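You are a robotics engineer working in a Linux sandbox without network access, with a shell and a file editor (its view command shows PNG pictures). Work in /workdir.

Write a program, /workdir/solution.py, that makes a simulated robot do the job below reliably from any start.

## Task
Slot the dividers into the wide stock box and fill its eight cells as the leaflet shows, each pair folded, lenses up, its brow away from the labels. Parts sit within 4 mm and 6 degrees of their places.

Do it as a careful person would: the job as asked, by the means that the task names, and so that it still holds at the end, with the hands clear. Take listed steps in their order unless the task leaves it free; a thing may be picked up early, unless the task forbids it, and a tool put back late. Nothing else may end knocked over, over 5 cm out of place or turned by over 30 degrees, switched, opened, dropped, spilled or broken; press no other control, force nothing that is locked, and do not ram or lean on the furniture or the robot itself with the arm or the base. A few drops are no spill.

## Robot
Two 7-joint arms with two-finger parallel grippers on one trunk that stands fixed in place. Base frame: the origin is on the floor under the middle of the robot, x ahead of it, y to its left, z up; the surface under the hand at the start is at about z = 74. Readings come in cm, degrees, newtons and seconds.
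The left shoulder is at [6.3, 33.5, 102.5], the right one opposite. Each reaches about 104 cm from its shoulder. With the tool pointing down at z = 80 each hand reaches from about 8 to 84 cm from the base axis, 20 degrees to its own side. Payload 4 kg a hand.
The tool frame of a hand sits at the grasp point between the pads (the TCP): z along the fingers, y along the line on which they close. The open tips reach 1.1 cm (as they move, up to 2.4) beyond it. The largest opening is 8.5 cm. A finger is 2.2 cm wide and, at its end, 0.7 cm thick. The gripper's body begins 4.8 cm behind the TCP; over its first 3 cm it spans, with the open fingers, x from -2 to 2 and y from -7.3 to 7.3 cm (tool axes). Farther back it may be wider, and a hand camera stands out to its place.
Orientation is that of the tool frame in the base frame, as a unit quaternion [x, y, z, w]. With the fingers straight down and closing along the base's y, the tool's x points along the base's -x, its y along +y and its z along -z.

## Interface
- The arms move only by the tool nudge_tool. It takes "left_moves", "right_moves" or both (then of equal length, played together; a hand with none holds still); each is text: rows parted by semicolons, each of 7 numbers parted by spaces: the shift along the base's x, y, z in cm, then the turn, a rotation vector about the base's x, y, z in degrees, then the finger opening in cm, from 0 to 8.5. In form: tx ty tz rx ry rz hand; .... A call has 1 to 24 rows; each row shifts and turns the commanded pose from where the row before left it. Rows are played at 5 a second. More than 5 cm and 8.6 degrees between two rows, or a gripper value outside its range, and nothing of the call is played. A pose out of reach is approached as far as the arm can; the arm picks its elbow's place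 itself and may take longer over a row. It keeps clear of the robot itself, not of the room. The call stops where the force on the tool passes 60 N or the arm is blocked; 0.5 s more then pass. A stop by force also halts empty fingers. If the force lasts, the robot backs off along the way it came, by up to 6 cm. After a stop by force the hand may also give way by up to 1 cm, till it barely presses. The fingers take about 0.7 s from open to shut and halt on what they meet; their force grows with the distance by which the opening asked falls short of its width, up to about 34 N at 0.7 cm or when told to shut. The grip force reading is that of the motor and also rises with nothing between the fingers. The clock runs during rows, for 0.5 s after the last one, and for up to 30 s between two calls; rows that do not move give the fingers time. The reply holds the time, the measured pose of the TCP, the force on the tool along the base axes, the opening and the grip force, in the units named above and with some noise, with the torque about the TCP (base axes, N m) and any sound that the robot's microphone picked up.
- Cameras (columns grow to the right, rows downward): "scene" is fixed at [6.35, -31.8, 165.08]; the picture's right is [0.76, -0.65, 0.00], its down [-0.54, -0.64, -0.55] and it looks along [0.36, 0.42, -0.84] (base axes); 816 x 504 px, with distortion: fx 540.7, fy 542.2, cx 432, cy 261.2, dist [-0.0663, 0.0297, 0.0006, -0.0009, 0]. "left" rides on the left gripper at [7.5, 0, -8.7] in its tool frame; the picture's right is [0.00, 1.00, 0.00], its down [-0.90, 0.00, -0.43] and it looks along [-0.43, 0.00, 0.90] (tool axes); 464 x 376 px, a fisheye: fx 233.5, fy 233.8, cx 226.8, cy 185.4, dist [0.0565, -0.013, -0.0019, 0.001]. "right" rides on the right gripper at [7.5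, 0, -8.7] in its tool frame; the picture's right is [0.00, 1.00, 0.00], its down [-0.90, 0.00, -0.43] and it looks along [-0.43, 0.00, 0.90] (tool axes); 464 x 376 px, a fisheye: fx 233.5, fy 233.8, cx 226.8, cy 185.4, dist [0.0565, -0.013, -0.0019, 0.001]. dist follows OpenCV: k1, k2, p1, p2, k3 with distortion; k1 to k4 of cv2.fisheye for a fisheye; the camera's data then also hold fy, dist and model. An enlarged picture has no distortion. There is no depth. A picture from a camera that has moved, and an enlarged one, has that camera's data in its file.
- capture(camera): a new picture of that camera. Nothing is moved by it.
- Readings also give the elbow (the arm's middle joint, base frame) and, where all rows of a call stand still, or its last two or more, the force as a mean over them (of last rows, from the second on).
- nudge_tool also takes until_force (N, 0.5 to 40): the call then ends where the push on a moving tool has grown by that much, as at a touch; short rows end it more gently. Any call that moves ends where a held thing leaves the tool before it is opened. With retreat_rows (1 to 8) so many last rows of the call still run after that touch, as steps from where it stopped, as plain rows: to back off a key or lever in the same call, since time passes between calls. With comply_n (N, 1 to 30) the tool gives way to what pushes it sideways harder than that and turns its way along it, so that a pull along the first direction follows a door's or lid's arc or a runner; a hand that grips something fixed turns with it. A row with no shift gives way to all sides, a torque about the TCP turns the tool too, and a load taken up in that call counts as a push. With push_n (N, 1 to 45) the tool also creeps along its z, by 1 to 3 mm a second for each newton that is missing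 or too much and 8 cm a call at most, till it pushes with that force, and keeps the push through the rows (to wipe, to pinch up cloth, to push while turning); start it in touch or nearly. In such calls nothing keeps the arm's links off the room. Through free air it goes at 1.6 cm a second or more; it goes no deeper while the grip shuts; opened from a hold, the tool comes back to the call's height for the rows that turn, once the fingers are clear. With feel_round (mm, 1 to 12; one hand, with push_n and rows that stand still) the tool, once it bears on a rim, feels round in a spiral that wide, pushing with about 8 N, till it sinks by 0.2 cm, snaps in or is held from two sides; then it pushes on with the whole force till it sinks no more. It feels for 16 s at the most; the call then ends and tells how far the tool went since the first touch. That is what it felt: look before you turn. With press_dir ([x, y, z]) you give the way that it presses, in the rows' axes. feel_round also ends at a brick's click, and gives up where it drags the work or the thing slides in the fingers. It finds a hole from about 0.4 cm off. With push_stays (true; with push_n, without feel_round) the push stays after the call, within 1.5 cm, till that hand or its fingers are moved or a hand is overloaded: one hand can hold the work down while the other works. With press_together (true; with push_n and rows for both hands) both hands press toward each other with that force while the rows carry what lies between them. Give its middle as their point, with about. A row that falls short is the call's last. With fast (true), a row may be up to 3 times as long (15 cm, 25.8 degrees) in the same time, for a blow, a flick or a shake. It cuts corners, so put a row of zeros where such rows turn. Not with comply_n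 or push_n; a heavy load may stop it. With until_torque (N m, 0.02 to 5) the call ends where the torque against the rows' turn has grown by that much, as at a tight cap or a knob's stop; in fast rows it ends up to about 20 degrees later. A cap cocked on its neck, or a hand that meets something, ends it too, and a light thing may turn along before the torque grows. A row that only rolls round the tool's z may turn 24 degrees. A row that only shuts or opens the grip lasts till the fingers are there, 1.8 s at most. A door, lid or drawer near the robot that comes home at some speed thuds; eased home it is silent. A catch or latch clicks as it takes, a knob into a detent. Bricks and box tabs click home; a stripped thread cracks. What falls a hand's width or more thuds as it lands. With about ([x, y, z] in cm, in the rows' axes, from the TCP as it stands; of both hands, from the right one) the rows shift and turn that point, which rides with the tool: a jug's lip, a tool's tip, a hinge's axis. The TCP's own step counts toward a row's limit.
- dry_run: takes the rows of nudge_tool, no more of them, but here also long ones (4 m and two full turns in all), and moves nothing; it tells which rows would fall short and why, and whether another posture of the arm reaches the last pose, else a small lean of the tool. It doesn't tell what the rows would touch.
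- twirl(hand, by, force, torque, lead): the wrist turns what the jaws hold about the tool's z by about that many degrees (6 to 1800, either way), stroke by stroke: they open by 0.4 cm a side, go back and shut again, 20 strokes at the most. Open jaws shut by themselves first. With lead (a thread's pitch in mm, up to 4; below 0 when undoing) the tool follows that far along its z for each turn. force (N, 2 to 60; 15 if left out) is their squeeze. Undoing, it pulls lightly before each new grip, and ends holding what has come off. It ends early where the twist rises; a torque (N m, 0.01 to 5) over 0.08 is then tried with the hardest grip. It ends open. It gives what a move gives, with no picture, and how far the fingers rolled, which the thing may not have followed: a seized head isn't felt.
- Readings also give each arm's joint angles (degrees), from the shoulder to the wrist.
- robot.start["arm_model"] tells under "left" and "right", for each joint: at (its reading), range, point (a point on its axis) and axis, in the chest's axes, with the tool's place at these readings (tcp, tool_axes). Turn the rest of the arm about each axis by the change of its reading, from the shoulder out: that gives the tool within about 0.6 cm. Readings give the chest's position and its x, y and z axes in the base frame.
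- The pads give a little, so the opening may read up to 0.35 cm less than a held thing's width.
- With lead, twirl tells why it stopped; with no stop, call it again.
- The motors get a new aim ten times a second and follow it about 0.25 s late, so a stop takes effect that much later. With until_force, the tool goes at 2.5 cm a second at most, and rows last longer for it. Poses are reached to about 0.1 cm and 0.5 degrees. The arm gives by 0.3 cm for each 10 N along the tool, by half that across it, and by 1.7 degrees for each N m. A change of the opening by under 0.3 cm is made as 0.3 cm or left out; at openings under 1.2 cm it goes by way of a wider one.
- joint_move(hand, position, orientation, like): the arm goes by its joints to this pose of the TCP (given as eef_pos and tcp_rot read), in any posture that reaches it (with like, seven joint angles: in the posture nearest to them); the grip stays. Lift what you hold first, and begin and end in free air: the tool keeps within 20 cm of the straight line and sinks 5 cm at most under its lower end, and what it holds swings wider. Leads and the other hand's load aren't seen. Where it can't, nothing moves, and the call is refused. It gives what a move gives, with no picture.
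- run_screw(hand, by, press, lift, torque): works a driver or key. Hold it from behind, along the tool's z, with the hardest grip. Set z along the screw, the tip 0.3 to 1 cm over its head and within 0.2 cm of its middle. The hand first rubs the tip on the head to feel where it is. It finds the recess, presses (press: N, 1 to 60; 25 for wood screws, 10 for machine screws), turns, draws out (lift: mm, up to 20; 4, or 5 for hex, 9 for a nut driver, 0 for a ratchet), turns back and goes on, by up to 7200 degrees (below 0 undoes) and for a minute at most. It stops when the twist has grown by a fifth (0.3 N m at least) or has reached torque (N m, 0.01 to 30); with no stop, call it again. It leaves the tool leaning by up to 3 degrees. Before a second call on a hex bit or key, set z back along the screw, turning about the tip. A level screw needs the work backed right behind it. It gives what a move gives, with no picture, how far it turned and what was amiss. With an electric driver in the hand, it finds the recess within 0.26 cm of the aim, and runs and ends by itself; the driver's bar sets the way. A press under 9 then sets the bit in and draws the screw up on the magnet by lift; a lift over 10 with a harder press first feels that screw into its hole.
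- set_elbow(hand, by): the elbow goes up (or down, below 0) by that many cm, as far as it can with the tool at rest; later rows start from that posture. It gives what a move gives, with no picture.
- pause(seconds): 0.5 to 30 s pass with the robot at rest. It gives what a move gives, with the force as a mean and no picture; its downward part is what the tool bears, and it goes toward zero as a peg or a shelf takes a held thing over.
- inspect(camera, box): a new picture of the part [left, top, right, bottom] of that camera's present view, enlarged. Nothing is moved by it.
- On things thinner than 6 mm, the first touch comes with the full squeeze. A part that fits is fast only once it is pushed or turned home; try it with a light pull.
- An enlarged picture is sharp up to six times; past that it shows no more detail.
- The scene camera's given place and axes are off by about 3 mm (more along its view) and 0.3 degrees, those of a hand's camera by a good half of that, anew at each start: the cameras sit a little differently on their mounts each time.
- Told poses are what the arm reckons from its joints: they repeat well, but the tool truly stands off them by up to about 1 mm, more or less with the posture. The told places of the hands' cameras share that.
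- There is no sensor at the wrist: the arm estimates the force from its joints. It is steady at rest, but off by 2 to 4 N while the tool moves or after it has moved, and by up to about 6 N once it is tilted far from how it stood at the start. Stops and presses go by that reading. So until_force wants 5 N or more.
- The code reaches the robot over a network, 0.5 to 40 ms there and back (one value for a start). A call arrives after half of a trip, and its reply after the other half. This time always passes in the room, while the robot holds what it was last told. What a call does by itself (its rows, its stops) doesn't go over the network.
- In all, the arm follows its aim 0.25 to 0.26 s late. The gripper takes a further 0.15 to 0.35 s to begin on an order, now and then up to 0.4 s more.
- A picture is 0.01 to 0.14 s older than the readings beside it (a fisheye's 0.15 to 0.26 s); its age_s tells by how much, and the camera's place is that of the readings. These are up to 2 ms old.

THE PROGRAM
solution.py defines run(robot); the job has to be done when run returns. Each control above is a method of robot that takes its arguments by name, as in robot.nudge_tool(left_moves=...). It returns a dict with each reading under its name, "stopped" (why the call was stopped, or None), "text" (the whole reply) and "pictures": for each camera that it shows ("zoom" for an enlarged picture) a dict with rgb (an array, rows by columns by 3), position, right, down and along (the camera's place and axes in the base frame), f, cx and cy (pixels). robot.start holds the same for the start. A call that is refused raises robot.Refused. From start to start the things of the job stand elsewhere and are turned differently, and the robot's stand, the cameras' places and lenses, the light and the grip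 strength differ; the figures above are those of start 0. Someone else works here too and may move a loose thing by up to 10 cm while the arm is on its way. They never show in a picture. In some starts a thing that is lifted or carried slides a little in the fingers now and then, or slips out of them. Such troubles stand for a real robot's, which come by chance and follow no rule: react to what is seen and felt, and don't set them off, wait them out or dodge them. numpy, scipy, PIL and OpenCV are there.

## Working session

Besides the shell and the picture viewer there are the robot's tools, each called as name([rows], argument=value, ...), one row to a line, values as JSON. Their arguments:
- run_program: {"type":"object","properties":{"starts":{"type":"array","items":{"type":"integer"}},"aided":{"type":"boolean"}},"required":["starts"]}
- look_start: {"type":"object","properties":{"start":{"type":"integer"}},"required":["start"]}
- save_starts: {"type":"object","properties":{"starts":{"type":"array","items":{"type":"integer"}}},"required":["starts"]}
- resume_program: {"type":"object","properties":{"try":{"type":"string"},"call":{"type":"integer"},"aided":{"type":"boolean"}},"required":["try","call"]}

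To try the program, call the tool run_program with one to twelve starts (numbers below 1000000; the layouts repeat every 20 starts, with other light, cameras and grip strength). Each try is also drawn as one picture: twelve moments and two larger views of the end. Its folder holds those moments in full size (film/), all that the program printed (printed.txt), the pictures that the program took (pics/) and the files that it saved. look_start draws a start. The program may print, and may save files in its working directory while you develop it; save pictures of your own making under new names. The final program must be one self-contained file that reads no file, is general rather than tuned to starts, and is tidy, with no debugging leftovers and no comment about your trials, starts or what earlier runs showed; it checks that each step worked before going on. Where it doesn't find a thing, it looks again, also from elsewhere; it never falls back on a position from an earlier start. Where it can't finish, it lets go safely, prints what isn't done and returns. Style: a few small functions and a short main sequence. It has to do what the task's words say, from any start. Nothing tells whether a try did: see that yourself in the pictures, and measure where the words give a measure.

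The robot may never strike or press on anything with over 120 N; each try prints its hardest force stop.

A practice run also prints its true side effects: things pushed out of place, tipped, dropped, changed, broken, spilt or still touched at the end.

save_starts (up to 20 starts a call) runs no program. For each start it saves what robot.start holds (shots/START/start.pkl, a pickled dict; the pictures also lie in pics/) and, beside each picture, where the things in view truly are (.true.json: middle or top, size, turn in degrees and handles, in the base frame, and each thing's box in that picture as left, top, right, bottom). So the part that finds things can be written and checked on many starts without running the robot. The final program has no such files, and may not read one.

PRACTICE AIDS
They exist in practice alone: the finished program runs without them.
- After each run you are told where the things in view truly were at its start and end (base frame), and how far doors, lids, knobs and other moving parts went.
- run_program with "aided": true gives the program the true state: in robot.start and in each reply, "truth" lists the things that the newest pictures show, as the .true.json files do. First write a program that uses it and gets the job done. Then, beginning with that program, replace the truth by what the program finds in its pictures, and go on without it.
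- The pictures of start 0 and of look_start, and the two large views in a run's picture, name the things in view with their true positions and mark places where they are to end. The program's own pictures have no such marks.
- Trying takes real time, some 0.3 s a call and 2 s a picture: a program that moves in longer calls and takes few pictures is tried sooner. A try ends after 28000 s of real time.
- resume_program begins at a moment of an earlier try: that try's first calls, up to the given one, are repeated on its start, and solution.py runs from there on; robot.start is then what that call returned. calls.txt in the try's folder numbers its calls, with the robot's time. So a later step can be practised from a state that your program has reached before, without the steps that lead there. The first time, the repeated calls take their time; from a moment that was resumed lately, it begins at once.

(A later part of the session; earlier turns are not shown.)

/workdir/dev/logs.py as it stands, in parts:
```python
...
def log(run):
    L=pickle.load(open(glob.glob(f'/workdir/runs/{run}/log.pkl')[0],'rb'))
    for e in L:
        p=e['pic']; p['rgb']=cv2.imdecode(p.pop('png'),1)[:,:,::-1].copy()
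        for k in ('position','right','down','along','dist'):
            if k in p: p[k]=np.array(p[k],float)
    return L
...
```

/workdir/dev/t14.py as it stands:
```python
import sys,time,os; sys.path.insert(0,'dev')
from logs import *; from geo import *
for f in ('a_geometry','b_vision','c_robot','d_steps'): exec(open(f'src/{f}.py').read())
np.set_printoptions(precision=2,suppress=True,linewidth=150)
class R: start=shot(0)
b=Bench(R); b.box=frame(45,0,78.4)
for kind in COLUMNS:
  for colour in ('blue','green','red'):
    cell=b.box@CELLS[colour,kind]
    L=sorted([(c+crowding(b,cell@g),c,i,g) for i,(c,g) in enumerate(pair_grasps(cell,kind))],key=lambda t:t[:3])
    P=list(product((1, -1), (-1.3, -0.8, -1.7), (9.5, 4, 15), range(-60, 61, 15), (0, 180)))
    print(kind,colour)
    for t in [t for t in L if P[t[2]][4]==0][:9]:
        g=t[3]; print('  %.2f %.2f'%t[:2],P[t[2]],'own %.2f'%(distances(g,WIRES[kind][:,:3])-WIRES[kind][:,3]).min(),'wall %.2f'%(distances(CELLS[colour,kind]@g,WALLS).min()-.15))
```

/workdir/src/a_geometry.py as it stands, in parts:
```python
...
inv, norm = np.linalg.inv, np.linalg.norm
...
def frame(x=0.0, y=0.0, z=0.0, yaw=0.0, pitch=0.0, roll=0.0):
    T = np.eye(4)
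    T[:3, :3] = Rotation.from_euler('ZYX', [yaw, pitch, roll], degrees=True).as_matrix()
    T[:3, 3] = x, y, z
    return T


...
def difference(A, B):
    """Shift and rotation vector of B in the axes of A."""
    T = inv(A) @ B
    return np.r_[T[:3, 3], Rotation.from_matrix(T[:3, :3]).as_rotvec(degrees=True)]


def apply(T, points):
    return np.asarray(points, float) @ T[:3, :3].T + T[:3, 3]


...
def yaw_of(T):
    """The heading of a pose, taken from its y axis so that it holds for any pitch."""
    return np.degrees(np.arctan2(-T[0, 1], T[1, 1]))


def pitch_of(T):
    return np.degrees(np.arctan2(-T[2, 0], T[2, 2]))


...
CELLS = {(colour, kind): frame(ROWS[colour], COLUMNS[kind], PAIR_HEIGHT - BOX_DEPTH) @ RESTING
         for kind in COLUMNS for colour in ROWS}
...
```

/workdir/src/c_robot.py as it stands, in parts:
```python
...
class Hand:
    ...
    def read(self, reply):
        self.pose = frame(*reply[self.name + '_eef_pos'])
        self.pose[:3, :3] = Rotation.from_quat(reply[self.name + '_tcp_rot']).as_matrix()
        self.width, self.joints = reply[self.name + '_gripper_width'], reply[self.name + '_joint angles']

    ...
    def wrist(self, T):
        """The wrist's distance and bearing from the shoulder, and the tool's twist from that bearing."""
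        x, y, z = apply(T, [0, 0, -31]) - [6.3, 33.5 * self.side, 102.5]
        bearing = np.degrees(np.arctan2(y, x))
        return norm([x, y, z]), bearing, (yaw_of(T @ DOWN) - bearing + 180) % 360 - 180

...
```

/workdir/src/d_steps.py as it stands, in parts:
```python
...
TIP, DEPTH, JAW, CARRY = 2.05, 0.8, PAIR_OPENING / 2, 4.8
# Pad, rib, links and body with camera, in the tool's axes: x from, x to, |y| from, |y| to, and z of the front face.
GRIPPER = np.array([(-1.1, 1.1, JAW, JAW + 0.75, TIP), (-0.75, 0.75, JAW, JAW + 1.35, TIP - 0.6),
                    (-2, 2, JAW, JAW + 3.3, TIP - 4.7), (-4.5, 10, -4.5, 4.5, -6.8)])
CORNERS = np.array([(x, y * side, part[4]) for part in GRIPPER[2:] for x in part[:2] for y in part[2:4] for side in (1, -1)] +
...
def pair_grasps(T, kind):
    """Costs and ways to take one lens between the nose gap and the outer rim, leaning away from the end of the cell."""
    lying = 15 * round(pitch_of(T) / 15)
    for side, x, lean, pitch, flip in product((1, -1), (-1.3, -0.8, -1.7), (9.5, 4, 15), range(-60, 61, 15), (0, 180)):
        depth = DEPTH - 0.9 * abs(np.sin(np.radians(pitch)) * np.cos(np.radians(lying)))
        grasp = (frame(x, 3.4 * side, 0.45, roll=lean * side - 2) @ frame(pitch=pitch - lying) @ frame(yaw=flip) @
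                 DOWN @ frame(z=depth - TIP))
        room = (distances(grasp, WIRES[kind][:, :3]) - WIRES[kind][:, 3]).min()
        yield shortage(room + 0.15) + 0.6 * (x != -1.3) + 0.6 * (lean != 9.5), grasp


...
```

```bash
cd /workdir; python - <<'EOF'
p='src/d_steps.py'; s=open(p).read()
s=s.replace("(-0.75, 0.75, JAW, JAW + 1.35, TIP - 0.6)","(-0.75, 0.75, JAW, JAW + 1, TIP - 0.6)").replace("JAW + 3.3, TIP - 4.7","JAW + 3, TIP - 4.9")
s=s.replace("0.6 * (x != -1.3) + 0.6 * (lean != 9.5)","0.6 * (x != -1.3) + (lean != 9.5)")
open(p,'w').write(s)
EOF
python dev/t14.py | head -40
cat > dev/debug.py <<'EOF'


# ======== development wrapper
import builtins, pickle, time, traceback
class D: pass
def print(*a): builtins.print('%6.1f' % D.t, *a, file=D.out, flush=True)
def _f(a, n=2): return '[' + ' '.join('%.*f' % (n, v) for v in np.ravel(a)) + ']'
class _Robot:
    def __init__(s, r): s.r, s.start, s.Refused, s.n = r, r.start, r.Refused, 0
    def __getattr__(s, n):
        def f(**k):
            r = getattr(s.r, n)(**k); s.n += 1; D.t = r.get('t', D.t); D.calls = s.n
            if n == 'capture':
                pic = dict(r['pictures'][k['camera']]); pic['png'] = cv2.imencode('.png', pic.pop('rgb')[:, :, ::-1])[1]
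                D.truth = r.get('truth') or []
                h = [h for h in D.bench.hands if h.name == k['camera']][0]
                tag = [f.name for f in traceback.extract_stack() if f.name not in ('f', 'view', 'glance', 'look', 'g', '<genexpr>', 'best_of')][-1]
                D.log.append(dict(tag=tag, cur=D.cur, hand=h.name, pic=pic, tool=h.pose.copy(), mount=h.mount.copy(), box=D.bench.box, width=h.width, truth=D.truth, t=D.t, call=s.n))
                _note()
            else:
                D.reply = r
                if D.bench.box is not None: D.el = max(D.el, apply(inv(D.bench.box), r['left_elbow'])[1])
                h = D.bench.hand.name
                if r['stopped']: print('    stop call', s.n, h, r[h + '_eef_pos'], 'F', r[h + '_ft_force'], 'w', r[h + '_gripper_width'], r['stopped'][:75])
            return r
        return f
def _true(name, near):
    l = sorted([t for t in D.truth if t['name'] == name], key=lambda t: norm(np.array(t['centre']) - near))
    return l[0] if l else None
def _note():
    for t in D.truth:
        if t['name'] == 'wide stock box': D.box = frame(*t['centre'][:2], 78.4, (t['yaw'] + 45) % 90 - 45)
        if 'glasses' in t['name']:
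            o = D.known.get(t['name'])
            if o and t['name'] != D.cur and norm(np.subtract(o['centre'], t['centre'])) > 0.25: print('  TRUTH moved', t['name'], o['centre'], t['centre'], t['yaw'], t['tilt'])
            D.known[t['name']] = t
def _boxerr(): return _f(difference(D.box, D.bench.box)[[0, 1, 2, 5]]) if D.box is not None else ''
def _pairerr(name, T):
    t = _true(' '.join(name), T[:3, 3])
    if t is None: return ''
    return 'err ' + _f(np.r_[T[:3, 3] - t['centre'], (yaw_of(T) - t['yaw'] - 90 + 180) % 360 - 180]) + ' tilt %.0f/%.0f' % (np.degrees(np.arccos(T[2, 2])), t['tilt'])
def _wrap(owner, name, after=None, before=None):
    old = owner[name] if isinstance(owner, dict) else getattr(owner, name)
    def g(*a, **k):
        if before: before(*a, **k)
        r = old(*a, **k)
        if after: after(r, *a, **k)
        return r
    owner.__setitem__(name, g) if isinstance(owner, dict) else setattr(owner, name, g)
_G = globals()
def _cur(c): D.cur = c; print('==', c, 'call', D.calls)
def _div(T, bench, kind, rough, hand):
    t = _true(kind + ' divider', T[:3, 3] - [0, 0, 2.1]); s = ''
    if t: s = 'err ' + _f(apply(inv(T), np.add(t['centre'], [0, 0, 2.1]))) + ' true top %.1f tilt %d' % (t['foot_top_z'][1], t['tilt'])
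    E = inv(bench.box) @ T
    print('  divider at', _f(E[:3, 3]), 'yaw %.1f pitch %.1f' % (yaw_of(E), pitch_of(E)), 'from rough', _f(difference(rough, T)[:3]), s, 'box', _boxerr())
def _loc(r, bench, name):
    print('  located score %.2f' % D.score, 'to cell', _f(difference(bench.box @ CELLS[name], r[0])), _pairerr(name, r[0]), 'box', _boxerr())
def _fitbox(r, view, T, *a, **k):
    D.log[-1]['support'] = r[0]
    if r[0] < 0.85 and D.bench.box is not None: print('    box support %.2f' % r[0], D.log[-1]['tag'], len(D.log) - 1)
def _score(r, *a): D.score = r[0]
def _best(r, *a): D.best = r
def _held(r, view, hand, name, grasp):
    print('  held score %.2f' % D.best[0], _f(difference(grasp, r[0])), 'w', hand.width, _pairerr(name, hand.pose @ inv(r[0])), 'box', _boxerr())
def _feel(r, hand, *p):
    if abs(r) > 0.15: print('    feel left %.2f' % r, 'w', hand.width)
def _go(r, hand, *p, **k):
    if not r and not D.reply['stopped']: print('    SHORT', hand.name, _f(hand.pose[:3, 3]), _f(p[-1][:3, 3]), _f(hand.joints, 0), _f(hand.wrist(p[-1]), 0), D.reply['text'][:300])
def _plan(r, bench, name, T, *a):
    print('  plan', r[0].name, 'grasp', _f((r[1] @ frame(z=TIP - DEPTH))[:3, 3]), 'axis', _f(r[1][:3, 2]), 'flip', r[1][0, 0] < 0, 'place', None if r[2] is None else (_f((inv(bench.box) @ r[2])[:3, 3]), round(pitch_of(r[2]))))
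_wrap(_G, 'slot_divider', before=lambda b, k, p: _cur(k + ' divider ' + p))
_wrap(_G, 'fill_cell', before=lambda b, n: _cur(' '.join(n)))
_wrap(_G, 'locate_divider', _div)
_wrap(_G, 'plan_divider', lambda r, *a: print('  plan', r[0].name, 'yaw', round(yaw_of(r[1])), 'grasp', _f(r[2][:3, 3])))
_wrap(_G, 'locate_pair', _loc)
_wrap(_G, 'plan_pair', _plan)
_wrap(_G, 'fit_box', _fitbox)
_wrap(_G, 'fit_pair', _score)
_wrap(_G, 'best_of', _best)
_wrap(_G, 'held_grasps', _held)
_wrap(_G, 'confirm_pair', lambda r, h, n, T: print('  confirm %.2f' % D.score, _f(difference(T, r)), _pairerr(n, r)))
_wrap(Hand, 'feel', _feel)
_wrap(Hand, 'go', _go)
_wrap(Bench, 'find_box', lambda r, b: print('box', _f(b.box[:3, 3]), '%.1f' % yaw_of(b.box), _boxerr()))
_wrap(Bench, 'calibrate', lambda r, b: print('calibrated', _f(b.box[:3, 3]), '%.1f' % yaw_of(b.box), _boxerr()))
_wrap(Bench, 'survey', lambda r, b: print('survey', len(b.views)))
_wrap(Bench, '__init__', lambda r, b, robot: setattr(D, 'bench', b))
_run = run
def run(robot):
    D.out, D.t, D.log, D.truth, D.known, D.cur, D.box, D.el, D.calls = open('out.txt', 'w'), 0, [], [], {}, None, None, 0, 0
    t0, c0 = time.time(), time.process_time()
    try: _run(_Robot(robot))
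    except Exception: print(traceback.format_exc())
    finally:
        print('real %.0f cpu %.0f calls %d pics %d elbow %.0f' % (time.time() - t0, time.process_time() - c0, D.calls, len(D.log), D.el))
        pickle.dump(D.log, open('log.pkl', 'wb'))
EOF
cat > dev/build.sh <<'EOF'
#!/bin/bash
cd /workdir
cat src/a_geometry.py src/b_vision.py src/c_robot.py src/d_steps.py > solution.py
[ "$1" = debug ] && cat dev/debug.py >> solution.py
python -m pyflakes solution.py 2>/dev/null; python -c "import ast;ast.parse(open('/workdir/solution.py').read())"; wc -l solution.py
EOF
chmod +x dev/build.sh; dev/build.sh debug; python --version; sed -n 1,12p src/b_vision.py; tail -5 src/a_geometry.py
```

```text
sunglasses blue
  0.60 0.00 (1, -1.3, 9.5, 0, 0) own 0.22 wall 0.17
  0.96 0.00 (1, -1.3, 9.5, 15, 0) own 0.22 wall 0.17
  1.20 0.60 (1, -0.8, 9.5, 0, 0) own 0.17 wall 0.17
  1.32 1.00 (1, -1.3, 4, 0, 0) own 0.19 wall 0.16
  1.36 0.00 (-1, -1.3, 9.5, 0, 0) own 0.25 wall 0.02
  1.37 0.00 (-1, -1.3, 9.5, 15, 0) own 0.18 wall 0.08
  1.56 0.60 (1, -0.8, 9.5, 15, 0) own 0.03 wall 0.17
  1.61 0.00 (1, -1.3, 9.5, 30, 0) own 0.16 wall 0.17
  1.82 1.00 (1, -1.3, 4, 15, 0) own 0.19 wall 0.16
sunglasses green
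  0.60 0.00 (1, -1.3, 9.5, 0, 0) own 0.22 wall 0.17
  0.96 0.00 (1, -1.3, 9.5, 15, 0) own 0.22 wall 0.17
  1.20 0.60 (1, -0.8, 9.5, 0, 0) own 0.17 wall 0.17
  1.32 1.00 (1, -1.3, 4, 0, 0) own 0.19 wall 0.16
  1.34 0.00 (-1, -1.3, 9.5, 15, 0) own 0.18 wall 0.09
  1.36 0.00 (-1, -1.3, 9.5, 0, 0) own 0.25 wall 0.02
  1.56 0.60 (1, -0.8, 9.5, 15, 0) own 0.03 wall 0.17
  1.82 1.00 (1, -1.3, 4, 15, 0) own 0.19 wall 0.16
  1.92 1.60 (1, -0.8, 4, 0, 0) own 0.16 wall 0.16
sunglasses red
  0.60 0.00 (1, -1.3, 9.5, 0, 0) own 0.22 wall 0.17
  0.96 0.00 (1, -1.3, 9.5, 15, 0) own 0.22 wall 0.17
  1.20 0.60 (1, -0.8, 9.5, 0, 0) own 0.17 wall 0.17
  1.29 0.00 (-1, -1.3, 9.5, 15, 0) own 0.18 wall 0.09
  1.32 1.00 (1, -1.3, 4, 0, 0) own 0.19 wall 0.16
  1.36 0.00 (-1, -1.3, 9.5, 0, 0) own 0.25 wall 0.02
  1.56 0.60 (1, -0.8, 9.5, -15, 0) own 0.18 wall 0.17
  1.56 0.60 (1, -0.8, 9.5, 15, 0) own 0.03 wall 0.17
  1.62 1.00 (-1, -1.3, 15, 0, 0) own 0.15 wall 0.21
reading glasses blue
  0.60 0.00 (1, -1.3, 9.5, 0, 0) own 0.22 wall 0.17
  0.96 0.00 (1, -1.3, 9.5, 15, 0) own 0.22 wall 0.17
  1.20 0.60 (1, -0.8, 9.5, 0, 0) own 0.06 wall 0.17
  1.32 1.00 (1, -1.3, 4, 0, 0) own 0.19 wall 0.16
  1.36 0.00 (-1, -1.3, 9.5, 0, 0) own 0.26 wall 0.02
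  1.37 0.00 (-1, -1.3, 9.5, 15, 0) own 0.18 wall 0.08
  1.61 0.00 (1, -1.3, 9.5, 30, 0) own 0.03 wall 0.17
  1.82 1.00 (1, -1.3, 4, 15, 0) own 0.19 wall 0.16
  1.92 1.60 (1, -0.8, 4, 0, 0) own 0.06 wall 0.16
1006 solution.py
Python 3.13.15
# ---------------------------------------------------------------- pictures

class View:
    """A fisheye picture with the pose of its camera."""

    def __init__(self, picture, camera):
        self.camera, self.eye = camera, camera[:3, 3]
        self.focus = np.array([picture['f'], picture['fy']])
        self.centre = np.array([picture['cx'], picture['cy']]) - 0.5
        self.bend = [*picture['dist'][::-1], 1]
        self.log = np.log(cv2.GaussianBlur(np.asarray(picture['rgb'], np.float32), (0, 0), 0.6) + 8)
        gripper = (self.log.max(2) < 4.4) & (self.log[..., 0] - self.log[..., 2] < 0.15)

WALLS = np.vstack([np.linspace((x, -16.7, top - z), (x, 16.7, top - z), 90) for z in (0.15, 1.4, 2.6)
                   for x, top in ((-12, 0), (-11.8, 0), (-5.9, 1.1), (0, 1.1), (5.9, 1.1), (11.8, 0), (12, 0))] +
                  [np.linspace((-12, y, top - z), (12, y, top - z), 70) for z in (0.15, 1.4, 2.6)
                   for y, top in ((-16.7, 0), (-14.9, 1.1), (0, 1.1), (14.9, 1.1), (16.7, 0))])
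```

run_program(starts=[0,11,2,17], aided=true)

```text
start 0: the program ran to its end; ended at 240 s after 192 calls; force stops 0; side effects: none; picture: runs/014_start0/film.png
truly, at the start (base frame, cm): brown divider middle [48.0, -24.7, 77.0], turned 0.0 degrees; white divider middle [60.1, 13.7, 77.0], turned -90.0 degrees; brown divider middle [48.0, -28.2, 77.0], turned 0.0 degrees; white divider middle [63.2, 13.7, 77.0], turned -90.0 degrees; brown divider middle [48.0, -31.7, 77.0], turned 0.0 degrees; white divider middle [66.3, 13.7, 77.0], turned -90.0 degrees; red sunglasses middle [62.3, -13.1, 76.2], turned -94.0 degrees; yellow sunglasses middle [37.4, 40.5, 76.2], turned -94.0 degrees; green sunglasses middle [45.7, -13.1, 76.2], turned -96.0 degrees; blue sunglasses middle [54.0, 40.5, 76.2], turned -96.0 degrees; red reading glasses middle [62.4, 40.5, 76.2], turned -85.0 degrees; yellow reading glasses middle [54.1, -13.1, 76.2], turned -88.0 degrees; green reading glasses middle [45.8, 40.5, 76.2], turned -88.0 degrees; blue reading glasses middle [37.5, -13.1, 76.2], turned -85.0 degrees; right temple arm middle [54.6, -12.5, 75.7], turned to 87.6 degrees (shut 88.0, open 0.0); left temple arm middle [54.6, -13.5, 75.1], turned to 85.0 degrees (shut 85.0, open 0.0)
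truly, at the end (base frame, cm): brown divider middle [46.1, 28.9, 77.4], turned 0.0 degrees; white divider middle [60.1, 13.7, 77.0], turned -90.0 degrees; brown divider middle [46.2, 14.1, 77.4], turned 0.0 degrees; white divider middle [63.0, 13.7, 77.7], turned -90.0 degrees; brown divider middle [46.3, -0.9, 77.4], turned 0.0 degrees; white divider middle [66.3, 13.7, 77.0], turned -90.0 degrees; red sunglasses middle [62.3, -13.1, 76.2], turned -94.0 degrees; yellow sunglasses middle [37.4, 40.5, 76.2], turned -94.0 degrees; green sunglasses middle [45.7, -13.1, 76.2], turned -96.0 degrees; blue sunglasses middle [54.0, 40.5, 76.2], turned -96.0 degrees; red reading glasses middle [62.4, 40.5, 76.2], turned -85.0 degrees; yellow reading glasses middle [54.1, -13.1, 76.2], turned -88.0 degrees; green reading glasses middle [45.8, 40.5, 76.2], turned -88.0 degrees; blue reading glasses middle [37.5, -13.1, 76.2], turned -85.0 degrees; right temple arm middle [38.2, 41.0, 75.7], turned to 87.6 degrees (shut 88.0, open 0.0); left temple arm middle [38.0, -13.5, 75.1], turned to 85.0 degrees (shut 85.0, open 0.0)
truly, parts that move: right temple arm turns from 88 (shut) to 0 (open) degrees: 87.6 at the start, 87.6 to 87.6 on the way, 87.6 at the end; left temple arm turns from 85 (shut) to 0 (open) degrees: 85 at the start, 85 to 85 on the way, 85 at the end; right temple arm turns from 88 (shut) to 0 (open) degrees: 87.6 at the start, 87.6 to 87.6 on the way, 87.6 at the end; right temple arm turns from 88 (shut) to 0 (open) degrees: 87.6 at the start, 87.6 to 87.6 on the way, 87.6 at the end; right temple arm turns from 88 (shut) to 0 (open) degrees: 87.6 at the start, 87.6 to 87.6 on the way, 87.6 at the end; right temple arm turns from 88 (shut) to 0 (open) degrees: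 87.6 at the start, 87.6 to 87.6 on the way, 87.6 at the end; right temple arm turns from 88 (shut) to 0 (open) degrees: 87.6 at the start, 87.6 to 87.6 on the way, 87.6 at the end; right temple arm turns from 88 (shut) to 0 (open) degrees: 87.6 at the start, 87.6 to 87.6 on the way, 87.6 at the end

start 11: the program ran to its end; ended at 236 s after 177 calls; force stops 0; side effects: none; picture: runs/014_start11/film.png
truly, at the start (base frame, cm): brown divider middle [58.0, -24.7, 77.0], turned 0.0 degrees; white divider middle [70.1, 13.7, 77.0], turned -90.0 degrees; brown divider middle [58.0, -28.2, 77.0], turned 0.0 degrees; white divider middle [73.2, 13.7, 77.0], turned -90.0 degrees; brown divider middle [58.0, -31.7, 77.0], turned 0.0 degrees; white divider middle [76.3, 13.7, 77.0], turned -90.0 degrees; red sunglasses middle [72.3, -13.1, 76.2], turned -94.0 degrees; yellow sunglasses middle [47.4, 40.5, 76.2], turned -94.0 degrees; green sunglasses middle [55.7, -13.1, 76.2], turned -96.0 degrees; blue sunglasses middle [64.0, 40.5, 76.2], turned -96.0 degrees; red reading glasses middle [82.7, 38.0, 75.3], turned 11.0 degrees; yellow reading glasses middle [64.1, -13.1, 76.2], turned -88.0 degrees; green reading glasses middle [55.8, 40.5, 76.2], turned -88.0 degrees; blue reading glasses middle [47.5, -13.1, 76.2], turned -85.0 degrees; right temple arm middle [47.9, -12.5, 75.7], turned to 87.6 degrees (shut 88.0, open 0.0); left temple arm middle [48.0, -13.5, 75.1], turned to 85.0 degrees (shut 85.0, open 0.0)
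truly, at the end (base frame, cm): brown divider middle [56.1, 28.0, 77.4], turned 0.0 degrees; white divider middle [70.1, 13.7, 77.0], turned -90.0 degrees; brown divider middle [56.2, 13.1, 77.4], turned 1.0 degrees; white divider middle [62.5, 12.2, 79.6], turned -89.0 degrees; brown divider middle [56.3, -1.8, 77.4], turned 1.0 degrees; white divider middle [50.3, 13.1, 77.4], turned -90.0 degrees; red sunglasses middle [72.3, -13.1, 76.2], turned -94.0 degrees; yellow sunglasses middle [47.4, 40.5, 76.2], turned -94.0 degrees; green sunglasses middle [55.7, -13.1, 76.2], turned -96.0 degrees; blue sunglasses middle [64.0, 40.5, 76.2], turned -96.0 degrees; red reading glasses middle [82.7, 38.0, 75.3], turned 11.0 degrees; yellow reading glasses middle [64.1, -13.1, 76.2], turned -88.0 degrees; green reading glasses middle [55.7, 40.5, 76.2], turned -88.0 degrees; blue reading glasses middle [47.5, -13.1, 76.2], turned -85.0 degrees; right temple arm middle [47.9, -12.5, 75.7], turned to 87.6 degrees (shut 88.0, open 0.0); left temple arm middle [48.0, -13.5, 75.1], turned to 85.0 degrees (shut 85.0, open 0.0)
truly, parts that move: right temple arm turns from 88 (shut) to 0 (open) degrees: 87.6 at the start, 87.6 to 87.6 on the way, 87.6 at the end; left temple arm turns from 85 (shut) to 0 (open) degrees: 85 at the start, 85 to 85 on the way, 85 at the end; right temple arm turns from 88 (shut) to 0 (open) degrees: 87.6 at the start, 87.6 to 87.6 on the way, 87.6 at the end; right temple arm turns from 88 (shut) to 0 (open) degrees: 87.6 at the start, 87.6 to 87.6 on the way, 87.6 at the end; right temple arm turns from 88 (shut) to 0 (open) degrees: 87.6 at the start, 87.6 to 87.6 on the way, 87.6 at the end; right temple arm turns from 88 (shut) to 0 (open) degrees: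 87.6 at the start, 87.6 to 87.6 on the way, 87.6 at the end; right temple arm turns from 88 (shut) to 0 (open) degrees: 87.6 at the start, 87.6 to 87.6 on the way, 87.6 at the end; left temple arm turns from 85 (shut) to 0 (open) degrees: 85 at the start, 85 to 85 on the way, 85 at the end

start 2: the program ran to its end; ended at 125 s after 94 calls; force stops 0; side effects: none; picture: runs/014_start2/film.png
truly, at the start (base frame, cm): brown divider middle [38.0, -34.7, 77.0], turned 0.0 degrees; white divider middle [50.1, 3.7, 77.0], turned -90.0 degrees; brown divider middle [38.0, -38.2, 77.0], turned 0.0 degrees; white divider middle [53.2, 3.7, 77.0], turned -90.0 degrees; brown divider middle [38.0, -41.7, 77.0], turned 0.0 degrees; white divider middle [56.3, 3.7, 77.0], turned -90.0 degrees; red sunglasses middle [52.3, -23.1, 76.2], turned -94.0 degrees; yellow sunglasses middle [27.4, 30.5, 76.2], turned -94.0 degrees; green sunglasses middle [35.7, -23.1, 76.2], turned -96.0 degrees; blue sunglasses middle [44.0, 30.5, 76.2], turned -96.0 degrees; red reading glasses middle [52.4, 30.5, 76.2], turned -85.0 degrees; yellow reading glasses middle [44.1, -23.1, 76.2], turned -88.0 degrees; green reading glasses middle [35.8, 30.5, 76.2], turned -88.0 degrees; blue reading glasses middle [27.5, -23.1, 76.2], turned -85.0 degrees; right temple arm middle [52.8, 31.1, 75.7], turned to 87.6 degrees (shut 88.0, open 0.0); left temple arm middle [52.9, 30.1, 75.1], turned to 85.0 degrees (shut 85.0, open 0.0)
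truly, at the end (base frame, cm): brown divider middle [38.0, -34.7, 77.0], turned 0.0 degrees; white divider middle [50.1, 3.7, 77.0], turned -90.0 degrees; brown divider middle [38.0, -38.2, 77.0], turned 0.0 degrees; white divider middle [53.2, 3.7, 77.0], turned -90.0 degrees; brown divider middle [38.0, -41.7, 77.0], turned 0.0 degrees; white divider middle [56.3, 3.7, 77.0], turned -90.0 degrees; red sunglasses middle [52.3, -23.1, 76.2], turned -94.0 degrees; yellow sunglasses middle [27.4, 30.5, 76.2], turned -94.0 degrees; green sunglasses middle [35.7, -23.1, 76.2], turned -96.0 degrees; blue sunglasses middle [44.0, 30.5, 76.2], turned -96.0 degrees; red reading glasses middle [52.4, 30.5, 76.2], turned -85.0 degrees; yellow reading glasses middle [44.1, -23.1, 76.2], turned -88.0 degrees; green reading glasses middle [35.8, 30.5, 76.2], turned -88.0 degrees; blue reading glasses middle [27.5, -23.1, 76.2], turned -85.0 degrees; right temple arm middle [36.2, 31.1, 75.7], turned to 87.6 degrees (shut 88.0, open 0.0); left temple arm middle [36.5, -23.6, 75.1], turned to 85.0 degrees (shut 85.0, open 0.0)
truly, parts that move: right temple arm turns from 88 (shut) to 0 (open) degrees: 87.6 at the start, 87.6 to 87.6 on the way, 87.6 at the end; left temple arm turns from 85 (shut) to 0 (open) degrees: 85 at the start, 85 to 85 on the way, 85 at the end; right temple arm turns from 88 (shut) to 0 (open) degrees: 87.6 at the start, 87.6 to 87.6 on the way, 87.6 at the end; right temple arm turns from 88 (shut) to 0 (open) degrees: 87.6 at the start, 87.6 to 87.6 on the way, 87.6 at the end; right temple arm turns from 88 (shut) to 0 (open) degrees: 87.6 at the start, 87.6 to 87.6 on the way, 87.6 at the end; right temple arm turns from 88 (shut) to 0 (open) degrees: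 87.6 at the start, 87.6 to 87.6 on the way, 87.6 at the end; right temple arm turns from 88 (shut) to 0 (open) degrees: 87.6 at the start, 87.6 to 87.6 on the way, 87.6 at the end; right temple arm turns from 88 (shut) to 0 (open) degrees: 87.6 at the start, 87.6 to 87.6 on the way, 87.6 at the end

start 17: the program ran to its end; ended at 386 s after 323 calls; force stops 0; side effects: none; picture: runs/014_start17/film.png
truly, at the start (base frame, cm): brown divider middle [48.0, -39.7, 77.0], turned 0.0 degrees; white divider middle [60.1, -1.3, 77.0], turned -90.0 degrees; brown divider middle [48.0, -43.2, 77.0], turned 0.0 degrees; white divider middle [63.2, -1.3, 77.0], turned -90.0 degrees; brown divider middle [48.0, -46.7, 77.0], turned 0.0 degrees; white divider middle [66.3, -1.3, 77.0], turned -90.0 degrees; red sunglasses middle [62.3, -28.1, 76.2], turned -94.0 degrees; yellow sunglasses middle [37.4, 25.5, 76.2], turned -94.0 degrees; green sunglasses middle [45.7, -28.1, 76.2], turned -96.0 degrees; blue sunglasses middle [54.0, 25.5, 76.2], turned -96.0 degrees; red reading glasses middle [71.0, 31.4, 75.5], turned -104.0 degrees; yellow reading glasses middle [54.1, -28.1, 76.2], turned -88.0 degrees; green reading glasses middle [45.8, 25.5, 76.2], turned -88.0 degrees; blue reading glasses middle [37.5, -28.1, 76.2], turned -85.0 degrees; right temple arm middle [46.3, 26.1, 75.7], turned to 87.6 degrees (shut 88.0, open 0.0); left temple arm middle [46.3, 25.1, 75.1], turned to 85.0 degrees (shut 85.0, open 0.0)
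truly, at the end (base frame, cm): brown divider middle [45.8, 14.0, 77.4], turned 0.0 degrees; white divider middle [60.1, -1.3, 77.0], turned -90.0 degrees; brown divider middle [46.0, -0.9, 77.4], turned 0.0 degrees; white divider middle [40.1, -0.9, 77.4], turned -89.0 degrees; brown divider middle [46.2, -15.8, 77.4], turned 0.0 degrees; white divider middle [66.5, -1.0, 77.8], turned -91.0 degrees; red sunglasses middle [62.3, -28.1, 76.2], turned -94.0 degrees; yellow sunglasses middle [37.4, 25.5, 76.2], turned -94.0 degrees; green sunglasses middle [45.7, -28.1, 76.2], turned -96.0 degrees; blue sunglasses middle [54.0, 25.5, 76.2], turned -96.0 degrees; red reading glasses middle [71.0, 31.4, 75.5], turned -104.0 degrees; yellow reading glasses middle [54.1, -28.1, 76.2], turned -88.0 degrees; green reading glasses middle [45.7, 25.5, 76.2], turned -88.0 degrees; blue reading glasses middle [37.5, -28.1, 76.2], turned -85.0 degrees; left temple arm middle [38.0, -28.5, 75.1], turned to 85.0 degrees (shut 85.0, open 0.0); right temple arm middle [37.9, -27.5, 75.7], turned to 87.6 degrees (shut 88.0, open 0.0)
truly, parts that move: right temple arm turns from 88 (shut) to 0 (open) degrees: 87.6 at the start, 87.6 to 87.6 on the way, 87.6 at the end; left temple arm turns from 85 (shut) to 0 (open) degrees: 85 at the start, 85 to 85 on the way, 85 at the end; right temple arm turns from 88 (shut) to 0 (open) degrees: 87.6 at the start, 87.6 to 87.6 on the way, 87.6 at the end; right temple arm turns from 88 (shut) to 0 (open) degrees: 87.6 at the start, 87.6 to 87.6 on the way, 87.6 at the end; right temple arm turns from 88 (shut) to 0 (open) degrees: 87.6 at the start, 87.6 to 87.6 on the way, 87.6 at the end; right temple arm turns from 88 (shut) to 0 (open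) degrees: 87.6 at the start, 87.6 to 87.6 on the way, 87.6 at the end; right temple arm turns from 88 (shut) to 0 (open) degrees: 87.6 at the start, 87.6 to 87.6 on the way, 87.6 at the end; left temple arm turns from 85 (shut) to 0 (open) degrees: 85 at the start, 85 to 85 on the way, 85 at the end
```

```bash
cd /workdir; for s in 2 0; do echo "--- $s"; cut -c1-200 runs/014_start$s/out.txt; done
```

```text
--- 2
  25.1 box [35.71 3.60 78.37] 0.1 
  33.1 calibrated [35.57 3.76 78.29] 0.1 [0.07 0.06 -0.11 0.10]
  53.8 survey 10
  53.8 == brown divider left call 35
  53.8 left brown divider: no hand reaches both it and its place
  53.8 left brown divider: no hand reaches both it and its place
  53.8 left brown divider: no hand reaches both it and its place
  87.0 survey 10
  87.0 left brown divider: no hand reaches both it and its place
  87.0 left brown divider: no hand reaches both it and its place
  87.0 left brown divider: no hand reaches both it and its place
 120.4 survey 10
 120.4 left brown divider: no hand reaches both it and its place
 120.4 The box is not finished: the left brown divider is not in its place.
 125.4 real 173 cpu 15 calls 94 pics 36 elbow 32
--- 0
  22.0 box [45.53 13.59 77.98] 0.1 [0.03 -0.11 -0.42 0.10]
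  24.4     box support 0.62 calibrate 2
  24.4     box support 0.59 calibrate 2
  24.4     box support 0.69 calibrate 2
  31.1 calibrated [45.56 13.70 78.32] 0.1 [0.06 -0.00 -0.08 0.10]
  51.7 survey 10
  51.7 == brown divider left call 35
  51.7   plan right yaw 0 grasp [-0.62 0.00 0.32]
  58.7   divider at [2.25 -38.36 0.67] yaw -0.1 pitch 0.2 from rough [-2.05 0.04 -0.03] err [0.08 -0.03 0.08] true top 79.1 tilt 0 box [0.09 -0.01 -0.05 0.11]
  76.7   plan left yaw 0 grasp [-0.62 0.00 0.32]
  84.0   divider at [-0.34 14.85 0.87] yaw -0.0 pitch 0.4 from rough [0.00 0.20 -0.23] err [0.29 -0.00 0.26] true top 79.5 tilt 0 box [0.33 0.26 -0.03 -0.46]
  84.0 == brown divider middle call 54
  84.0   plan right yaw 0 grasp [-0.62 0.00 0.32]
  89.4   divider at [2.60 -42.12 0.53] yaw 0.6 pitch -0.0 from rough [-0.58 0.03 -0.15] err [-0.09 -0.02 0.20] true top 79.1 tilt 0 box [0.33 0.26 -0.03 -0.46]
 107.1   plan right yaw 0 grasp [-0.62 0.00 0.32]
 110.2   divider at [-0.17 -0.07 1.03] yaw -0.0 pitch -0.4 from rough [0.00 0.05 -0.07] err [0.06 -0.01 0.12] true top 79.5 tilt 0 box [0.01 0.08 -0.04 -0.25]
 110.2 == brown divider right call 73
 110.2   plan right yaw 0 grasp [-0.62 0.00 0.32]
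 114.2   divider at [2.00 -45.78 1.09] yaw 0.5 pitch -0.5 from rough [-0.47 0.19 0.40] err [0.28 -0.09 -0.35] true top 79.1 tilt 0 box [0.01 0.08 -0.04 -0.25]
 126.4     stop call 85 right [45.25, -0.81, 83.85] F [2.9, -0.4, -0.5] w 0.29 stopped in row 7 (right hand): the force on the tool changed by as much as 
 131.8   plan right yaw 0 grasp [-0.62 0.00 0.32]
 134.4   divider at [-0.51 -15.01 0.98] yaw -0.1 pitch 0.5 from rough [0.00 -0.03 -0.11] err [0.46 -0.04 0.15] true top 79.5 tilt 0 box [0.34 0.05 -0.02 0.44]
 134.4 == white divider near call 92
 134.4   plan right yaw 0 grasp [-2.82 0.00 0.32]
 144.2   divider at [13.86 -3.81 0.55] yaw 89.7 pitch -0.1 from rough [-3.08 -0.05 -0.20] err [3.29 0.01 0.22] true top 79.1 tilt 0 box [0.03 0.14 -0.08 0.32]
 148.1     stop call 99 right [60.14, 7.67, 80.32] F [2.1, -1.5, 0.6] w 1.41 stopped in row 5 (right hand): the force on the tool changed by as much as 
 149.2     stop call 100 right [60.13, 7.68, 80.33] F [2.2, -2.3, 1.0] w 1.41 stopped in row 2 (right hand): the force on the tool changed by as much as 
 149.2     feel left 1.15 w 1.41
 149.2 near white divider: the fingers did not come down beside it
 150.8   plan right yaw 0 grasp [-2.82 0.00 0.32]
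 156.2   divider at [13.83 -7.94 0.39] yaw 89.7 pitch 1.0 from rough [-4.07 -0.02 -0.15] err [7.35 0.04 0.52] true top 79.1 tilt 0 box [0.08 0.22 -0.09 0.23]
 159.3     stop call 111 right [60.14, 3.49, 80.33] F [1.4, -1.1, -1.8] w 1.44 stopped in row 5 (right hand): the force on the tool changed by as much as 
 160.5     stop call 112 right [60.16, 3.51, 80.32] F [1.0, -0.3, 0.7] w 1.44 stopped in row 2 (right hand): the force on the tool changed by as much as 
 160.5     feel left 1.24 w 1.44
 160.5 near white divider: the fingers did not come down beside it
 162.0   plan right yaw 0 grasp [-2.82 0.00 0.32]
 170.1   divider at [13.94 -8.30 -0.48] yaw 89.8 pitch 0.0 from rough [-0.42 -0.05 -0.90] err [7.79 0.08 1.29] true top 79.1 tilt 0 box [0.02 0.16 -0.11 0.21]
 173.4     stop call 127 right [60.22, 3.1, 80.31] F [-0.2, -1.0, 0.8] w 1.44 stopped in row 4 (right hand): the force on the tool changed by as much as 
 174.5     stop call 128 right [60.26, 3.09, 80.31] F [-1.2, -3.0, -0.1] w 1.44 stopped in row 2 (right hand): the force on the tool changed by as much as 
 174.5     feel left 2.17 w 1.44
 174.5 near white divider: the fingers did not come down beside it
 176.2   plan right yaw 0 grasp [-2.82 0.00 0.32]
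 184.4   divider at [13.88 -9.81 -0.30] yaw 90.2 pitch -0.9 from rough [-1.50 0.05 0.16] err [9.32 -0.03 0.99] true top 79.1 tilt 0 box [0.02 0.17 -0.13 0.18]
 187.9     stop call 143 right [60.32, 1.54, 80.3] F [0.4, -1.5, -0.2] w 1.44 stopped in row 4 (right hand): the force on the tool changed by as much as 
 189.0     stop call 144 right [60.27, 1.53, 80.31] F [3.1, -0.7, -0.9] w 1.44 stopped in row 2 (right hand): the force on the tool changed by as much as 
 189.0     feel left 2.06 w 1.44
 189.0 near white divider: the fingers did not come down beside it
 190.5   plan right yaw 0 grasp [-2.82 0.00 0.32]
 198.6 near white divider: it does not stand where it was
 198.6   plan right yaw 0 grasp [-2.82 0.00 0.32]
 203.9   divider at [17.11 -4.37 0.10] yaw 89.6 pitch 1.2 from rough [-3.84 0.09 -0.67] err [3.74 0.09 0.78] true top 79.1 tilt 0 box [-0.05 0.21 -0.10 0.34]
 217.0     stop call 173 right [40.3, 11.18, 80.95] F [2.7, -1.0, -0.3] w 0.29 stopped in row 13 (right hand): the force on the tool changed by as much as
 218.1     stop call 174 right [40.32, 11.15, 81.0] F [1.7, -0.8, 0.9] w 0.29 stopped in row 2 (right hand): the force on the tool changed by as much as 
 218.1     feel left 1.44 w 0.29
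 218.1 near white divider: it did not go down
 225.5     stop call 177 right [63.29, 7.14, 79.15] F [1.9, -1.3, 0.1] w 0.29 stopped in row 10 (right hand): the force on the tool changed by as much as
 225.5     feel left 0.37 w 0.29
 228.6   plan right yaw 0 grasp [-2.82 0.00 0.32]
 236.0 near white divider: it does not stand where it was
 236.0 The box is not finished: the near white divider is not in its place.
 239.8 real 389 cpu 15 calls 192 pics 66 elbow 31
```

```bash
cd /workdir; for s in 11 17; do echo "--- $s"; cut -c1-200 runs/014_start$s/out.txt | head -70; done
```

```text
--- 11
  22.5 box [55.63 13.70 77.92] 0.2 
  25.0     box support 0.62 calibrate 2
  25.0     box support 0.67 calibrate 2
  25.0     box support 0.62 calibrate 2
  25.0     box support 0.61 calibrate 2
  32.5 calibrated [55.53 13.61 78.30] 0.2 [0.03 -0.09 -0.10 0.21]
  54.1 survey 10
  54.1 == brown divider left call 35
  54.1   plan right yaw 0 grasp [-1.38 0.00 -0.03]
  61.2   divider at [2.11 -38.20 1.05] yaw -0.2 pitch 0.3 from rough [-1.09 0.10 0.35] err [0.13 -0.10 -0.22] true top 79.1 tilt 0 box [0.06 -0.12 -0.13 0.31]
  80.0   plan left yaw 0 grasp [-0.62 0.00 0.32]
  87.6   divider at [-0.31 14.91 1.16] yaw -0.0 pitch -0.2 from rough [0.00 0.36 0.11] err [0.14 -0.07 0.02] true top 79.5 tilt 0 box [0.38 0.46 -0.07 -0.37]
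  87.6 == brown divider middle call 54
  87.6   plan right yaw 0 grasp [-0.62 0.00 0.32]
  93.2   divider at [2.35 -42.27 0.85] yaw 0.3 pitch -0.0 from rough [-0.72 0.08 0.22] err [0.03 -0.08 -0.09] true top 79.1 tilt 0 box [0.38 0.46 -0.07 -0.37]
 108.2     stop call 67 right [55.3, 14.19, 79.89] F [-2.1, -0.7, 4.2] w 0.27 stopped in row 13 (right hand): the force on the tool changed by as much as
 108.2     feel left 0.37 w 0.27
 111.3   plan right yaw 0 grasp [-0.62 0.00 0.32]
 114.4   divider at [-0.22 -0.01 1.20] yaw 0.0 pitch -0.2 from rough [-0.00 0.06 0.11] err [0.10 -0.01 -0.01] true top 79.5 tilt 0 box [0.02 0.03 -0.09 -0.13]
 114.4 == brown divider right call 73
 114.4   plan right yaw 0 grasp [-0.62 0.00 0.32]
 120.8   divider at [1.88 -45.87 0.59] yaw 0.4 pitch -1.1 from rough [-0.71 0.15 -0.06] err [0.20 -0.05 0.18] true top 79.1 tilt 0 box [0.02 0.03 -0.09 -0.13]
 137.9   plan right yaw 0 grasp [-0.62 0.00 0.32]
 140.4   divider at [-0.33 -15.08 0.89] yaw -0.1 pitch -0.2 from rough [0.00 -0.21 -0.18] err [0.28 0.00 0.27] true top 79.5 tilt 0 box [0.20 -0.12 -0.07 0.18]
 140.4 == white divider near call 95
 140.4   plan left yaw 180 grasp [-2.82 0.00 0.32]
 151.9   divider at [14.01 2.50 0.25] yaw -90.2 pitch -0.3 from rough [-2.87 -0.12 -0.40] err [2.49 -0.08 0.46] true top 79.1 tilt 0 box [-0.03 -0.28 -0.02 0.29]
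 155.2     stop call 102 left [70.25, 18.95, 80.34] F [-0.8, 0.6, 1.5] w 1.4 stopped in row 5 (left hand): the force on the tool changed by as much as w
 156.3     stop call 103 left [70.25, 18.96, 80.34] F [-0.9, 0.5, 2.3] w 1.4 stopped in row 2 (left hand): the force on the tool changed by as much as w
 156.3     feel left 1.41 w 1.4
 156.3 near white divider: the fingers did not come down beside it
 157.8   plan left yaw 180 grasp [-2.82 0.00 0.32]
 160.6   divider at [14.00 5.52 0.28] yaw -90.1 pitch 0.1 from rough [-3.03 -0.03 0.06] err [5.52 -0.06 0.44] true top 79.1 tilt 0 box [-0.03 -0.26 -0.00 0.23]
 164.4     stop call 110 left [70.19, 22.06, 80.34] F [-1.1, 0.0, 2.3] w 1.43 stopped in row 5 (left hand): the force on the tool changed by as much as w
 165.5     stop call 111 left [70.2, 22.06, 80.34] F [-0.5, 0.7, 2.2] w 1.43 stopped in row 2 (left hand): the force on the tool changed by as much as w
 165.5     feel left 1.35 w 1.43
 165.5 near white divider: the fingers did not come down beside it
 167.2   plan left yaw 180 grasp [-2.82 0.00 0.32]
 172.7   divider at [14.00 9.53 0.13] yaw -90.3 pitch -0.0 from rough [-3.97 0.05 -0.15] err [9.49 -0.07 0.57] true top 79.1 tilt 0 box [0.01 -0.29 0.01 0.21]
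 176.1     stop call 122 left [70.22, 25.97, 80.33] F [-0.8, 1.1, 1.9] w 1.43 stopped in row 5 (left hand): the force on the tool changed by as much as w
 177.2     stop call 123 left [70.26, 25.97, 80.33] F [-0.8, 0.3, 1.7] w 1.43 stopped in row 2 (left hand): the force on the tool changed by as much as w
 177.2     feel left 1.49 w 1.43
 177.2 near white divider: the fingers did not come down beside it
 178.8   plan left yaw 180 grasp [-2.82 0.00 0.32]
 187.1 near white divider: it does not stand where it was
 187.1   plan left yaw 180 grasp [-2.82 0.00 0.32]
 190.0   divider at [17.11 2.62 0.45] yaw -90.1 pitch -0.0 from rough [-2.69 -0.06 -0.15] err [2.52 -0.04 0.23] true top 79.1 tilt 0 box [-0.07 -0.38 0.04 0.27]
 198.8     stop call 145 left [54.81, 16.9, 87.24] F [0.9, -0.1, 1.5] w 0.0 stopped in row 5 (left hand): the held thing left the tool; the commanded p
 198.8 near white divider: the left hand was stopped on its way
 201.6   plan left yaw 180 grasp [-2.82 0.00 0.32]
 205.5 near white divider: it does not stand where it was
 205.5   plan left yaw 180 grasp [-3.21 0.00 0.18]
 206.8     box support 0.85 locate_divider 52
 213.8   divider at [20.21 0.45 0.43] yaw -90.3 pitch -0.1 from rough [-1.12 -0.20 -0.19] err [0.86 -0.00 0.26] true top 79.1 tilt 0 box [-0.11 0.08 0.02 0.39]
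 227.3     stop call 173 left [50.16, 17.17, 81.42] F [-0.8, 1.5, 0.3] w 0.27 stopped in row 12 (left hand): the force on the tool changed by as much as 
 231.7 The box is not finished: the near white divider is not in its place.
 235.8 real 368 cpu 14 calls 177 pics 59 elbow 32
--- 17
  24.8 box [45.38 -1.32 78.07] -0.0 
  33.1 calibrated [45.55 -1.22 78.35] 0.1 [0.05 0.08 -0.05 0.12]
  53.6 survey 10
  53.6 == brown divider left call 35
  53.6   plan right yaw 0 grasp [-0.62 0.00 0.32]
  60.7   divider at [2.57 -38.45 0.47] yaw 0.0 pitch -0.4 from rough [-1.53 -0.05 -0.23] err [-0.13 0.00 0.30] true top 79.1 tilt 0 box [-0.00 0.05 -0.06 0.09]
  78.2   plan right yaw 0 grasp [-0.62 0.00 0.32]
  81.2   divider at [-0.02 14.92 1.10] yaw -0.1 pitch -0.0 from rough [-0.00 0.16 -0.00] err [-0.02 -0.00 0.05] true top 79.5 tilt 0 box [0.04 0.18 -0.04 0.00]
  81.2 == brown divider middle call 53
  81.2   plan right yaw 0 grasp [-0.62 0.00 0.32]
  85.8   divider at [2.36 -41.99 0.86] yaw -0.1 pitch 0.2 from rough [-1.16 0.04 0.19] err [0.10 -0.09 -0.13] true top 79.1 tilt 0 box [0.04 0.18 -0.04 0.00]
 100.2     stop call 65 right [45.03, -1.11, 79.9] F [-0.9, -0.1, -0.3] w 0.28 stopped in row 13 (right hand): the force on the tool changed by as much as
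 100.2     feel left 0.34 w 0.28
 103.4   plan right yaw 0 grasp [-0.62 0.00 0.32]
 106.0   divider at [-0.32 0.15 0.79] yaw -0.1 pitch 0.5 from rough [-0.00 -0.05 -0.34] err [0.27 -0.02 0.41] true top 79.5 tilt 0 box [0.05 -0.22 -0.09 0.02]
 106.0 == brown divider right call 71
 106.0   plan right yaw 0 grasp [-0.62 0.00 0.32]
 114.7 right brown divider: it does not stand where it was
 135.7 survey 10
 135.7   plan right yaw 0 grasp [-0.62 0.00 0.32]
 146.3   divider at [2.32 -45.67 0.66] yaw -0.2 pitch 0.9 from rough [0.10 -0.06 -0.04] err [-0.17 0.09 0.12] true top 79.1 tilt 0 box [-0.01 -0.02 -0.09 0.07]
 162.3   plan right yaw 0 grasp [-0.62 0.00 0.32]
 164.8   divider at [-0.23 -14.88 1.17] yaw 0.1 pitch 0.7 from rough [0.00 -0.34 0.08] err [0.15 0.04 -0.01] true top 79.5 tilt 0 box [0.31 -0.36 -0.06 0.65]
 164.8 == white divider near call 131
 164.8   plan right yaw 0 grasp [-2.82 0.00 0.32]
 177.3   divider at [14.02 -0.05 0.47] yaw 89.4 pitch 1.3 from rough [-0.27 -0.10 -0.30] err [0.33 0.11 0.38] true top 79.1 tilt 0 box [0.09 -0.28 -0.14 -0.62]
 180.8     stop call 145 right [60.27, -4.42, 80.34] F [0.0, -0.8, 0.3] w 1.4 stopped in row 5 (right hand): the force on the tool changed by as much as 
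 181.8     stop call 146 right [60.28, -4.45, 80.35] F [1.0, -0.6, -0.6] w 1.4 stopped in row 2 (right hand): the force on the tool changed by as much as 
 181.8     feel left 1.23 w 1.4
 181.8 near white divider: the fingers did not come down beside it
 183.4   plan right yaw 0 grasp [-2.82 0.00 0.32]
 191.4   divider at [14.02 -0.87 0.55] yaw 89.4 pitch 0.3 from rough [-0.72 0.01 0.06] err [1.05 0.10 0.29] true top 79.1 tilt 0 box [0.07 -0.19 -0.14 -0.55]
 194.9     stop call 161 right [60.29, -5.22, 80.31] F [-0.8, 0.2, 0.7] w 1.4 stopped in row 5 (right hand): the force on the tool changed by as much as 
 195.9     stop call 162 right [60.3, -5.2, 80.32] F [-0.3, -0.7, 0.4] w 1.4 stopped in row 2 (right hand): the force on the tool changed by as much as 
 195.9     feel left 1.18 w 1.4
 195.9 near white divider: the fingers did not come down beside it
 197.4   plan right yaw 0 grasp [-2.82 0.00 0.32]
 205.2 near white divider: it does not stand where it was
 205.2   plan right yaw 0 grasp [-2.82 0.00 0.32]
 212.5   divider at [17.24 -0.84 0.45] yaw 89.4 pitch 0.1 from rough [-0.77 -0.09 -0.27] err [0.58 0.09 0.33] true top 79.1 tilt 0 box [-0.05 0.20 -0.08 -0.48]
 225.3     stop call 195 right [40.3, -4.26, 81.63] F [-0.9, -0.3, -0.3] w 0.28 stopped in row 12 (right hand): the force on the tool changed by as much as
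 226.7     feel left 0.15 w 0.28
 229.7   plan right yaw 0 grasp [-2.82 0.00 0.32]
 233.6   divider at [-5.90 -0.73 1.03] yaw 90.4 pitch 0.5 from rough [-0.00 -0.01 0.00] err [0.64 0.04 0.08] true top 79.5 tilt 0 box [0.15 0.11 0.00 0.16]
 233.6 == white divider middle call 203
 233.6   plan right yaw 0 grasp [-2.82 0.00 0.32]
 235.4     box support 0.84 locate_divider 78
 236.6   divider at [20.19 -4.14 0.95] yaw 89.8 pitch 0.2 from rough [-2.86 0.05 0.32] err [3.52 0.02 -0.23] true top 79.1 tilt 0 box [0.11 0.17 -0.01 0.13]
 249.0     stop call 215 right [46.04, -4.61, 81.84] F [0.1, -1.7, 2.0] w 0.28 stopped in row 12 (right hand): the force on the tool changed by as much as
 250.1     stop call 216 right [46.15, -4.53, 81.87] F [-0.1, 0.2, 1.3] w 0.28 stopped in row 3 (right hand): the force on the tool changed by as much as 
 250.1     feel left 2.27 w 0.28
 250.1 middle white divider: it did not go down
 256.8     stop call 219 right [66.27, -7.66, 81.17] F [0.2, 0.1, 0.0] w 0.28 stopped in row 10 (right hand): the force on the tool changed by as much as
 258.2     stop call 220 right [66.38, -7.65, 80.14] F [-0.8, -0.2, 0.6] w 0.28 stopped in row 2 (right hand): the force on the tool changed by as much as 
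 258.2     feel left 0.46 w 0.28
 261.2   plan right yaw 0 grasp [-2.82 0.00 0.32]
 262.8     box support 0.75 locate_divider 81
 264.0   divider at [20.34 -5.47 0.57] yaw 89.5 pitch 0.6 from rough [-2.38 -0.15 -0.41] err [6.00 0.18 0.22] true top 79.1 tilt 0 box [0.09 -0.94 -0.02 0.31]
 277.3     stop call 234 right [46.1, -5.31, 81.41] F [0.5, -0.1, 1.3] w 0.28 stopped in row 12 (right hand): the force on the tool changed by as much as
 278.3     stop call 235 right [46.1, -5.3, 81.37] F [-0.8, 0.0, 0.1] w 0.28 stopped in row 2 (right hand): the force on the tool changed by as much as 
 278.3     feel left 1.77 w 0.28
 278.3 middle white divider: it did not go down
 285.0     stop call 238 right [66.43, -9.98, 80.64] F [-1.4, -0.4, 0.4] w 0.28 stopped in row 10 (right hand): the force on the tool changed by as much as
 286.0     stop call 239 right [66.41, -9.97, 80.57] F [-1.1, -1.2, -0.6] w 0.28 stopped in row 2 (right hand): the force on the tool changed by as much as 
 286.0     feel left 1.26 w 0.28
 289.3   plan right yaw 0 grasp [-2.82 0.00 0.32]
 290.9     box support 0.80 locate_divider 84
 292.1   divider at [20.19 -10.34 0.72] yaw 88.9 pitch -2.1 from rough [-3.13 0.14 0.11] err [9.14 0.16 0.46] true top 80.6 tilt 3 box [0.08 0.86 -0.03 0.16]
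 305.1     stop call 253 right [45.99, -3.36, 81.34] F [-1.0, 0.0, 2.3] w 0.28 stopped in row 12 (right hand): the force on the tool changed by as much as
 306.2     stop call 254 right [46.0, -3.33, 81.35] F [-0.1, -0.6, 0.8] w 0.28 stopped in row 2 (right hand): the force on the tool changed by as much as 
```

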